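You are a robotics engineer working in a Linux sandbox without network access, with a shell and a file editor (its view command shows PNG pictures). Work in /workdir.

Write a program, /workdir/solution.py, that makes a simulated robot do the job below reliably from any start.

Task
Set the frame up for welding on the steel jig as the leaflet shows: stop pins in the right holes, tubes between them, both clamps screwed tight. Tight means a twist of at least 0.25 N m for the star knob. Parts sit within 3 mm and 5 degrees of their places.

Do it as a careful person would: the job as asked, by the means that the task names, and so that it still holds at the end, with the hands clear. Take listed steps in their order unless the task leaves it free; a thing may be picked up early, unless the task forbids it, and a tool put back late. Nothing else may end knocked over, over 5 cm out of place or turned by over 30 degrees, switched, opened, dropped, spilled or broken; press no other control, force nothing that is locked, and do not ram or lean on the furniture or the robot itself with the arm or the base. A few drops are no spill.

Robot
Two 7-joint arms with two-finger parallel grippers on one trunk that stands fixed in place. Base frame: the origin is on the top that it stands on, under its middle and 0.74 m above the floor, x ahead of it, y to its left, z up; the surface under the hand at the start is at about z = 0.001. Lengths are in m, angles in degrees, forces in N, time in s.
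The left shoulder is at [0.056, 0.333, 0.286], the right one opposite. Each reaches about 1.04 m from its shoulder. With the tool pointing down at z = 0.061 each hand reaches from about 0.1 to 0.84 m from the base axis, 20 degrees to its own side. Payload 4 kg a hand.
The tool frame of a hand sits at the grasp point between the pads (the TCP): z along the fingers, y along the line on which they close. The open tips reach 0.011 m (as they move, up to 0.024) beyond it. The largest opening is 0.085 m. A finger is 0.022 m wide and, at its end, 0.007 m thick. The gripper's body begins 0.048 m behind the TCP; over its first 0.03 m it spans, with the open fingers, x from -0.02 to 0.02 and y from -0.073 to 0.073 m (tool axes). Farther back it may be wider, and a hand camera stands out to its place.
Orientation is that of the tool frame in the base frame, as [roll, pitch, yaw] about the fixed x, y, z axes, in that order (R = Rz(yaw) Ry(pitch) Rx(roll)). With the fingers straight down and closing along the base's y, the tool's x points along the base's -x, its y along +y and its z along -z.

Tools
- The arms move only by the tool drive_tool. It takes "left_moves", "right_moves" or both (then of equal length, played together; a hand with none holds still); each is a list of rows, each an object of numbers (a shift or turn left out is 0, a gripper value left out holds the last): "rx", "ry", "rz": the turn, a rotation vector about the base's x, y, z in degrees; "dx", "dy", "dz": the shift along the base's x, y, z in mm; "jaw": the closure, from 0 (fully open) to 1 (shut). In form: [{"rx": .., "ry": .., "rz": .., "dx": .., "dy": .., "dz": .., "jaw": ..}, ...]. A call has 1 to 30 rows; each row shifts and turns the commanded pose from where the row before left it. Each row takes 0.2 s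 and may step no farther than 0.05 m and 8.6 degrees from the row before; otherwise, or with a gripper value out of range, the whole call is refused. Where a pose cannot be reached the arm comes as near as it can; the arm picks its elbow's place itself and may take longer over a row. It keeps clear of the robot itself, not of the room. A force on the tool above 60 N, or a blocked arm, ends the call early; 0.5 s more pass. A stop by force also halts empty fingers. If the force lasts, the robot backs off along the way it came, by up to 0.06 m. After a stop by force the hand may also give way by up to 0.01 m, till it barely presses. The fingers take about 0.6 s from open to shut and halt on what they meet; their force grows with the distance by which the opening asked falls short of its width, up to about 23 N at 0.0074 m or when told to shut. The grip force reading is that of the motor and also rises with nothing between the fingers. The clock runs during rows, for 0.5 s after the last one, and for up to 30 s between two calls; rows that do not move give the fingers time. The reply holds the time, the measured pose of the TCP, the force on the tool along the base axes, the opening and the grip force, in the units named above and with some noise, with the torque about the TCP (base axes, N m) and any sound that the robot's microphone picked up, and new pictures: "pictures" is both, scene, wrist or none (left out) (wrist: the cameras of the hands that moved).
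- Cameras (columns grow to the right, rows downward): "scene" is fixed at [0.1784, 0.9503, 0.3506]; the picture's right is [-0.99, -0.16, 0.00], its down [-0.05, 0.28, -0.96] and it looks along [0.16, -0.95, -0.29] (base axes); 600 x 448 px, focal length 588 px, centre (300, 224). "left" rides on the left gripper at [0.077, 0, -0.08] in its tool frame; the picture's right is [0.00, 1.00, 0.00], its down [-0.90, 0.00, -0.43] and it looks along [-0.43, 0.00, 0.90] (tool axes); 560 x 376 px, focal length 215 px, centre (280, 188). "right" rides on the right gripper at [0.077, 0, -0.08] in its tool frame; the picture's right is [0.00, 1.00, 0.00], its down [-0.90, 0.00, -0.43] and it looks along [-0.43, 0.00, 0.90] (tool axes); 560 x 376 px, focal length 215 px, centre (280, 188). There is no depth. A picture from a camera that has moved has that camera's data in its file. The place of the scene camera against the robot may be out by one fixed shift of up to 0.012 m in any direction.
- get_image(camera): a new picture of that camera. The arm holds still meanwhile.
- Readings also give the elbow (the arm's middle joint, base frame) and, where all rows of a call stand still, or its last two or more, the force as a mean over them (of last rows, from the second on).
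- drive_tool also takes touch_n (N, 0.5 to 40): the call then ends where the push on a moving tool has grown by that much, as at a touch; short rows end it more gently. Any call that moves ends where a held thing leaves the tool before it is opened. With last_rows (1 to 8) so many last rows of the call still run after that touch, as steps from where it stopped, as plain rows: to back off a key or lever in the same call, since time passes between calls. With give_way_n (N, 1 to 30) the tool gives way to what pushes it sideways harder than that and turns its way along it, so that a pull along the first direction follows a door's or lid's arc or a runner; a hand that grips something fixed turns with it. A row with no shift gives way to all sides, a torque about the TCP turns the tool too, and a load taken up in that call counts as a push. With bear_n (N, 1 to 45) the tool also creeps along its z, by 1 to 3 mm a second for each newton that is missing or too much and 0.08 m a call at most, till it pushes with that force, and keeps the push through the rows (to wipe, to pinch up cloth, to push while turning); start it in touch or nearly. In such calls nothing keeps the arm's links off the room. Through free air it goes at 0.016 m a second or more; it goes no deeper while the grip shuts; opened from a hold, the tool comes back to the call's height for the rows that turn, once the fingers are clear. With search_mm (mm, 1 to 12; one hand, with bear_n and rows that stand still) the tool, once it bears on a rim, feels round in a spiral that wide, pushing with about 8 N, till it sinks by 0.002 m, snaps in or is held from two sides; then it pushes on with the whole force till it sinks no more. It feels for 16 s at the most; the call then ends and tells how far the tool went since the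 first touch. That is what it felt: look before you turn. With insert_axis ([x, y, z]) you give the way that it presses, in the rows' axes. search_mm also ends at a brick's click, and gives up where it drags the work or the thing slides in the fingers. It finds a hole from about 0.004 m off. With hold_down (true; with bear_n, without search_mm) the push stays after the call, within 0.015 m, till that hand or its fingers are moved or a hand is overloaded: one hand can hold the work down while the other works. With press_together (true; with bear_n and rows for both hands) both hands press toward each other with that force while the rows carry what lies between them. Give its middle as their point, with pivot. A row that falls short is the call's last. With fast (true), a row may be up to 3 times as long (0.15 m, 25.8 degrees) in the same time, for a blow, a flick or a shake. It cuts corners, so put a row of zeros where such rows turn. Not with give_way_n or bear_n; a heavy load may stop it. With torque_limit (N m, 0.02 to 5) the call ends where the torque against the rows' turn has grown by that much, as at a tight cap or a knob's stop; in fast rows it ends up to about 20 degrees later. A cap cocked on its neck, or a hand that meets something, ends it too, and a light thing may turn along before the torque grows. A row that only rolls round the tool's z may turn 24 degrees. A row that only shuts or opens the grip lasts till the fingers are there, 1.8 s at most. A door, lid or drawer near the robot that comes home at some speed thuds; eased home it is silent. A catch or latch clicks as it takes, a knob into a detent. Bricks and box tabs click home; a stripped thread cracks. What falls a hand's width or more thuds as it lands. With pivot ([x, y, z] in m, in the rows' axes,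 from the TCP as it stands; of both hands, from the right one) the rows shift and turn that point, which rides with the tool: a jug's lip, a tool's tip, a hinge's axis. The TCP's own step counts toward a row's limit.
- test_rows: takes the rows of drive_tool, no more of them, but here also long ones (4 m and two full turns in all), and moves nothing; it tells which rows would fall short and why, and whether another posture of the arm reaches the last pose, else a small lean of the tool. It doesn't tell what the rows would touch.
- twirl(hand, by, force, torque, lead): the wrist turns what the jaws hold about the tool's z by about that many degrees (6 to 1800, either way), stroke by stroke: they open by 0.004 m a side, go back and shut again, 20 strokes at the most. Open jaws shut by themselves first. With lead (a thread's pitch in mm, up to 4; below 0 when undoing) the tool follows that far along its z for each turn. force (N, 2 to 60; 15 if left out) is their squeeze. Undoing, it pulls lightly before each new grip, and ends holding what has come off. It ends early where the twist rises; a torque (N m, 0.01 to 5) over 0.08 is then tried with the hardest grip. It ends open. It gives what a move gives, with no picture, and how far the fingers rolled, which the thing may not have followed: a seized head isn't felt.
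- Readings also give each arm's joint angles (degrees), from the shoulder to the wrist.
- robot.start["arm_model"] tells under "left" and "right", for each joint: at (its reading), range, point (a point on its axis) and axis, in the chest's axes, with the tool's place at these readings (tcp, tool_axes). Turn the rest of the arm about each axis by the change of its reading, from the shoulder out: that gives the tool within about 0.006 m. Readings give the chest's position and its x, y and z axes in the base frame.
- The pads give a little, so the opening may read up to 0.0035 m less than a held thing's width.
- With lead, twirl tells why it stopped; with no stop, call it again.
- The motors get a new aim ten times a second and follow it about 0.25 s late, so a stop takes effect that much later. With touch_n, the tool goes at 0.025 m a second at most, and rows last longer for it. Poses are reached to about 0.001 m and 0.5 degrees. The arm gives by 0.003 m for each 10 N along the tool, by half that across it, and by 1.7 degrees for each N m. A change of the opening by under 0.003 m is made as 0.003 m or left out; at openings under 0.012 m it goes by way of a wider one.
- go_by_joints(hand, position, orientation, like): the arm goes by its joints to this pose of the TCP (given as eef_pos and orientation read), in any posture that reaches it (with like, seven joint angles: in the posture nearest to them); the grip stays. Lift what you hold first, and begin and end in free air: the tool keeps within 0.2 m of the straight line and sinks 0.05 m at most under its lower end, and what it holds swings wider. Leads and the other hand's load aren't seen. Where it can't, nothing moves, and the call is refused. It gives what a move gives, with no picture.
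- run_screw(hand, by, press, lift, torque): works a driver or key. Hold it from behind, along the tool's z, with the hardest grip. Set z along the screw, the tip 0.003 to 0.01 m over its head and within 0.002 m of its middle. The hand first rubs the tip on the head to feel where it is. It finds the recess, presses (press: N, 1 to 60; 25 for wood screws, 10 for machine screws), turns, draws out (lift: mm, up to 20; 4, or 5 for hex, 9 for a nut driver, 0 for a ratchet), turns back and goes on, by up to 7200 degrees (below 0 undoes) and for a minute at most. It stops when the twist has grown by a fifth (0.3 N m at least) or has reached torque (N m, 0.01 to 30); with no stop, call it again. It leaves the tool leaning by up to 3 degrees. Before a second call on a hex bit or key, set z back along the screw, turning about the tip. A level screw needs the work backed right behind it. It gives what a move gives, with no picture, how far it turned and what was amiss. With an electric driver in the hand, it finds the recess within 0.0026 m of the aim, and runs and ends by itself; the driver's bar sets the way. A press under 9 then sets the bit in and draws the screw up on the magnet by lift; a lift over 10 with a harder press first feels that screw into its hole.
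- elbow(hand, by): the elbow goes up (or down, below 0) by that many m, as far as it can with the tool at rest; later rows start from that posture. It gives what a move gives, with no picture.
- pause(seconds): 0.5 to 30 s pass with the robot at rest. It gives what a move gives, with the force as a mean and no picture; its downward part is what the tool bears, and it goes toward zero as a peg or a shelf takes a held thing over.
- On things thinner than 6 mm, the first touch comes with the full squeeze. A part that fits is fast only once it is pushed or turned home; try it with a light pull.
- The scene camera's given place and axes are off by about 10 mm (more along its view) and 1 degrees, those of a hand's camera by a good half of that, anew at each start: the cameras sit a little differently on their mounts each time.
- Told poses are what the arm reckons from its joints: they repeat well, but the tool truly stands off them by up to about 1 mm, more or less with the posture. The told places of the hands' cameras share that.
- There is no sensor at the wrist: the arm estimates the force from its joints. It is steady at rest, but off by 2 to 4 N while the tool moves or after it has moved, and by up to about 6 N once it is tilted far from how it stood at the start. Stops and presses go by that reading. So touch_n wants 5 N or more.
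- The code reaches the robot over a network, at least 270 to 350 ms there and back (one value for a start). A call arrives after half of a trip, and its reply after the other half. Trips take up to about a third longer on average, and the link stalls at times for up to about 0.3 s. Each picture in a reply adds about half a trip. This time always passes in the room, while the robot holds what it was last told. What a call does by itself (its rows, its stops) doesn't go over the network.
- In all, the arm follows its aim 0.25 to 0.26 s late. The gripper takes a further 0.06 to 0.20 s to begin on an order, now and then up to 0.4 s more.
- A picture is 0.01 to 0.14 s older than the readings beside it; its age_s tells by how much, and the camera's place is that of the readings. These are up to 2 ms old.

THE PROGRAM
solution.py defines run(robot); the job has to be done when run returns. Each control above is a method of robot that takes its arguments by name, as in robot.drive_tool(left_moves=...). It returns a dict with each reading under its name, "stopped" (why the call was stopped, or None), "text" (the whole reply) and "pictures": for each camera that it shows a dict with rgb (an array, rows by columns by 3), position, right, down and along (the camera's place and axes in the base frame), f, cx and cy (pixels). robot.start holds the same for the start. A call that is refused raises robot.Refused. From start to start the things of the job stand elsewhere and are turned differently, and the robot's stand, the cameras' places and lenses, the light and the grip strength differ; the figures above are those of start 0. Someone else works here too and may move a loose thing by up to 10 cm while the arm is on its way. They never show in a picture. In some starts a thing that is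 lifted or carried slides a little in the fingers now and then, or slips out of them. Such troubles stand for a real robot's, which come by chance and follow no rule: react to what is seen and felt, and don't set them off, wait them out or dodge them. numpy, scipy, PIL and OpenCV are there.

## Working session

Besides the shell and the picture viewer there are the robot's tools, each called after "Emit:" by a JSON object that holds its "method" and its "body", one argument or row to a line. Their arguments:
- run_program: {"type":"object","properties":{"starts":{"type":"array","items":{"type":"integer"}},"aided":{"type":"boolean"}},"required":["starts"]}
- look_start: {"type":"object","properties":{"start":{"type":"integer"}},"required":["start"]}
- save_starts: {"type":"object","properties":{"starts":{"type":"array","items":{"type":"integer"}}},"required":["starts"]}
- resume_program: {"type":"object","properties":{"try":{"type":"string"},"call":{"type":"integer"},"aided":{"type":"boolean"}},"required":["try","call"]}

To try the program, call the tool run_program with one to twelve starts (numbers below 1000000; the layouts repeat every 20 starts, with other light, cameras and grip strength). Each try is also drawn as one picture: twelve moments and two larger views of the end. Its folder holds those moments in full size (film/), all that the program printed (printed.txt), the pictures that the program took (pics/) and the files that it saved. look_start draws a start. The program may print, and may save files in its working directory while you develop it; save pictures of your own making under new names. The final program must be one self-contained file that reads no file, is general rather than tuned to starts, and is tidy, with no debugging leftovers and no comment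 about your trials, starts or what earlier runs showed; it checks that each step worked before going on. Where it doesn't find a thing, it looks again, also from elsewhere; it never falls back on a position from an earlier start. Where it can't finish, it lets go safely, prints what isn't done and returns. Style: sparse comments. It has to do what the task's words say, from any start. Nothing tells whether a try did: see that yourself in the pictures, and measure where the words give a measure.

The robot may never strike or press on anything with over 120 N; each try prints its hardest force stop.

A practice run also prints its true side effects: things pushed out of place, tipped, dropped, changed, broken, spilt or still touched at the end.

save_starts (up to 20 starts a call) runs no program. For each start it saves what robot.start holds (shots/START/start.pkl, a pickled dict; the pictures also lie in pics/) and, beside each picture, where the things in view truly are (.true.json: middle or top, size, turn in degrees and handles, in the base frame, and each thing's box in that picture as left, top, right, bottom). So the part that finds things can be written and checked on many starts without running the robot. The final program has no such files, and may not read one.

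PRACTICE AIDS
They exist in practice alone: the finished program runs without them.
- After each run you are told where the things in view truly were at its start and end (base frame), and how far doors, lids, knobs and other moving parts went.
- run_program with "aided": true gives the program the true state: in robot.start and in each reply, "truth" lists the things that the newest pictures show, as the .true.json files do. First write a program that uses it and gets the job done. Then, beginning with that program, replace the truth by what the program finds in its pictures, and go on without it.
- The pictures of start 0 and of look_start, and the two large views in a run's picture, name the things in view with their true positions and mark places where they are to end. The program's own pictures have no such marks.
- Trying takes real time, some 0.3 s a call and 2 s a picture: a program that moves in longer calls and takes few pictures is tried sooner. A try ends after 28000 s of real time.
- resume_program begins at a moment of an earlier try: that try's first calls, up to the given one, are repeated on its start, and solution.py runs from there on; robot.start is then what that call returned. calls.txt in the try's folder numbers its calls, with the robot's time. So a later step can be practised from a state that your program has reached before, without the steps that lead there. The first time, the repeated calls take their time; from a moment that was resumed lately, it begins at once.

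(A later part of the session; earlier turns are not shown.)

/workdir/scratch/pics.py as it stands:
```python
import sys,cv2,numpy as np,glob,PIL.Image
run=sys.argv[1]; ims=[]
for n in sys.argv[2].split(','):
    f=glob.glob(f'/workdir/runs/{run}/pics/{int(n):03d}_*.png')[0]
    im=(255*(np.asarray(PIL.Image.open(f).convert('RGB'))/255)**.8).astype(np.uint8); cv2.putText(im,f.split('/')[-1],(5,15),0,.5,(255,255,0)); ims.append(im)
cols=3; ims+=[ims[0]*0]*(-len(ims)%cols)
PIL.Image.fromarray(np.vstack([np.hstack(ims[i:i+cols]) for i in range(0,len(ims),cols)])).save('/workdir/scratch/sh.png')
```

View /workdir/scratch/sh.png

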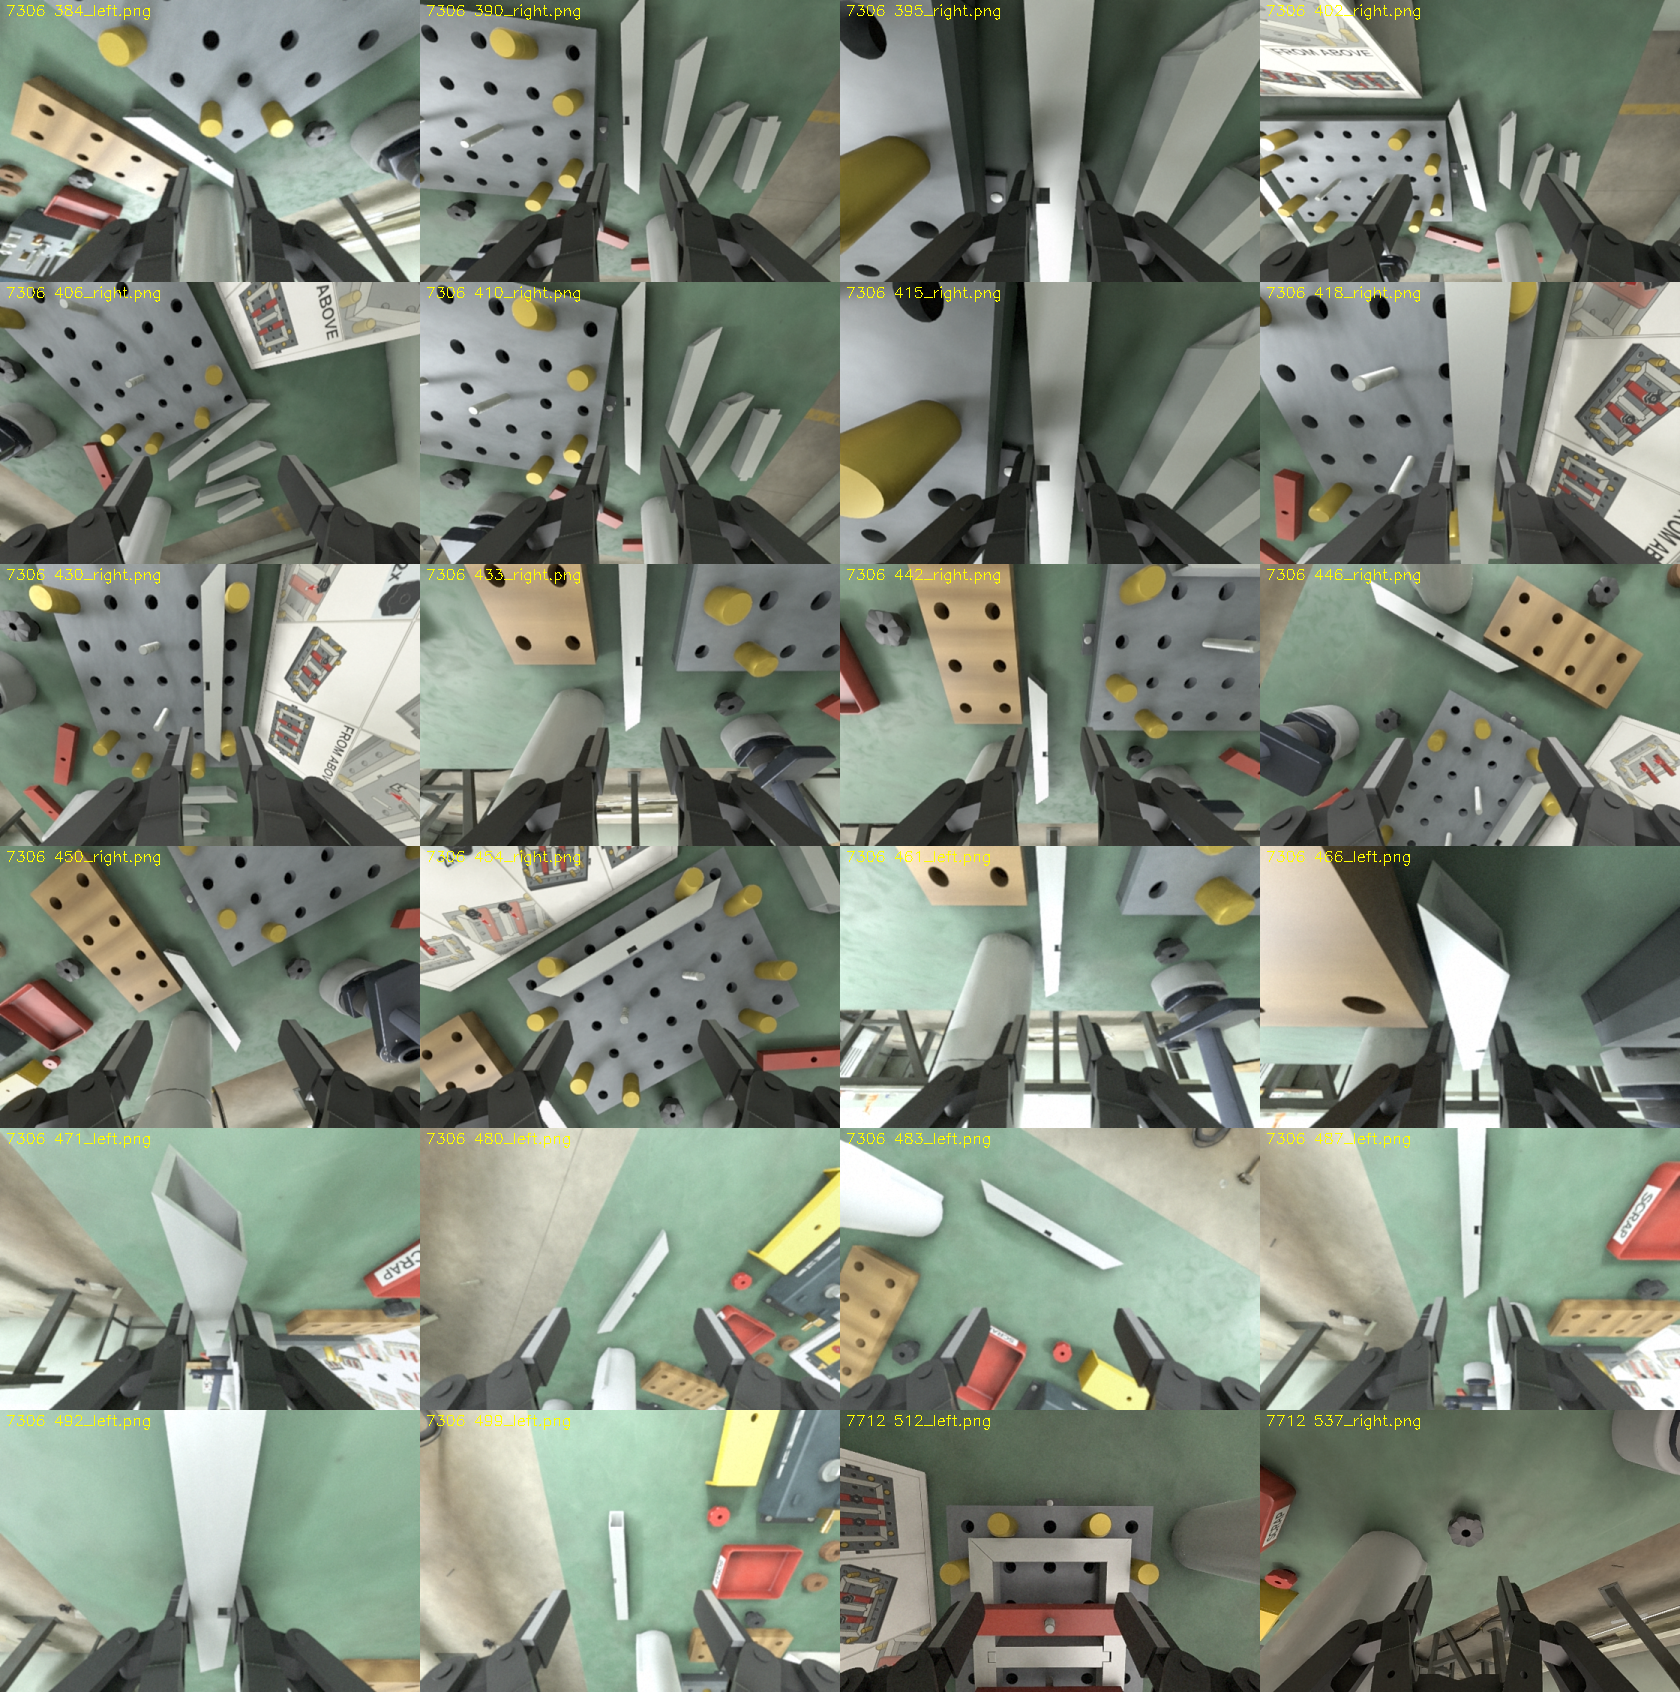

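```bash
cd /workdir && python3 scratch/pics.py 026_start7712 508,533,544,556,560,576; md5sum solution.py old/solution_v8.py
```

```text
5899ddfb1e99d677ecc0cf103a10a64e  solution.py
5899ddfb1e99d677ecc0cf103a10a64e  old/solution_v8.py
```

View /workdir/scratch/sh.png

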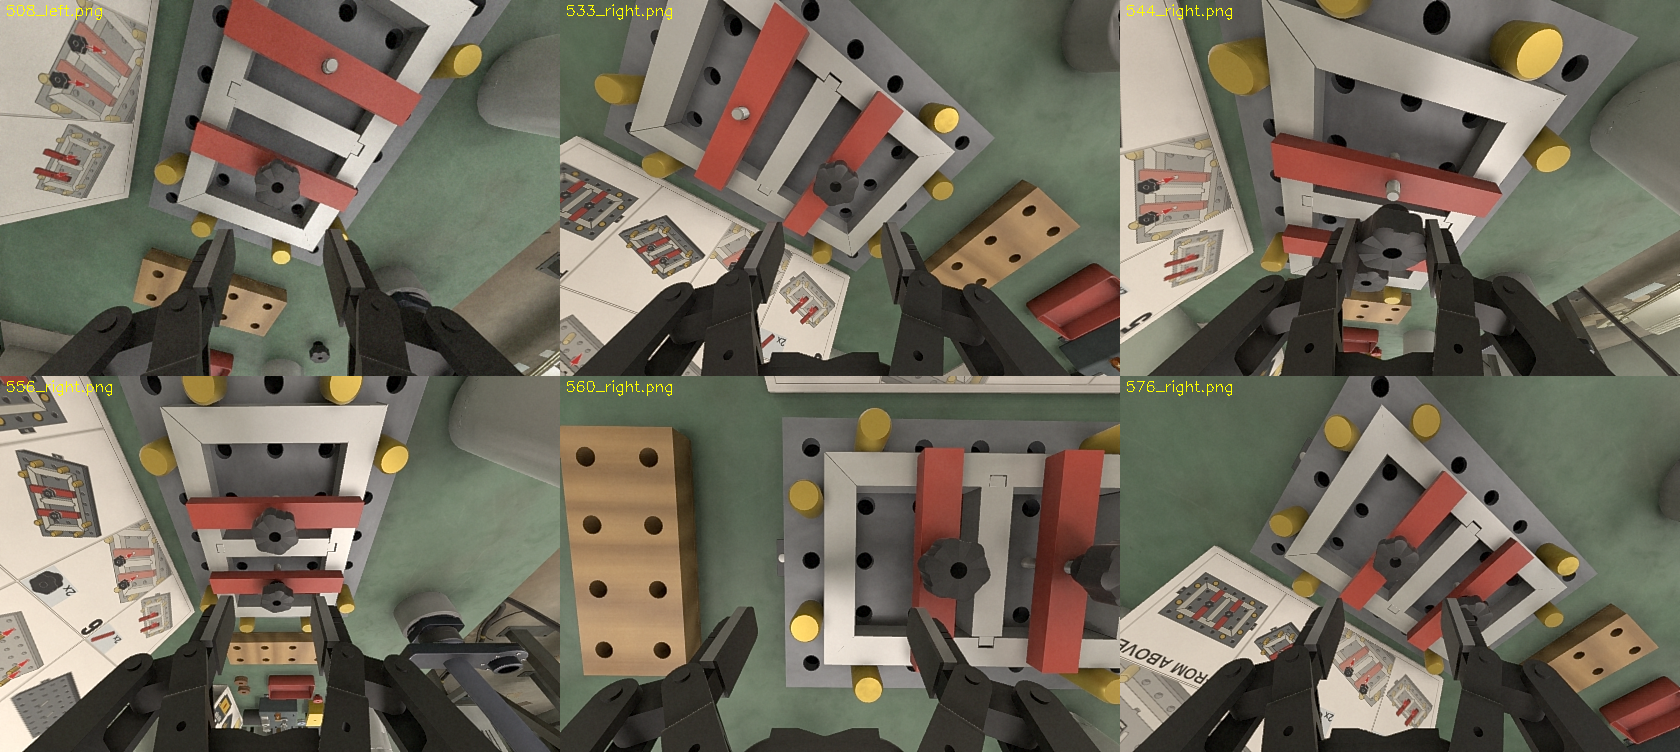

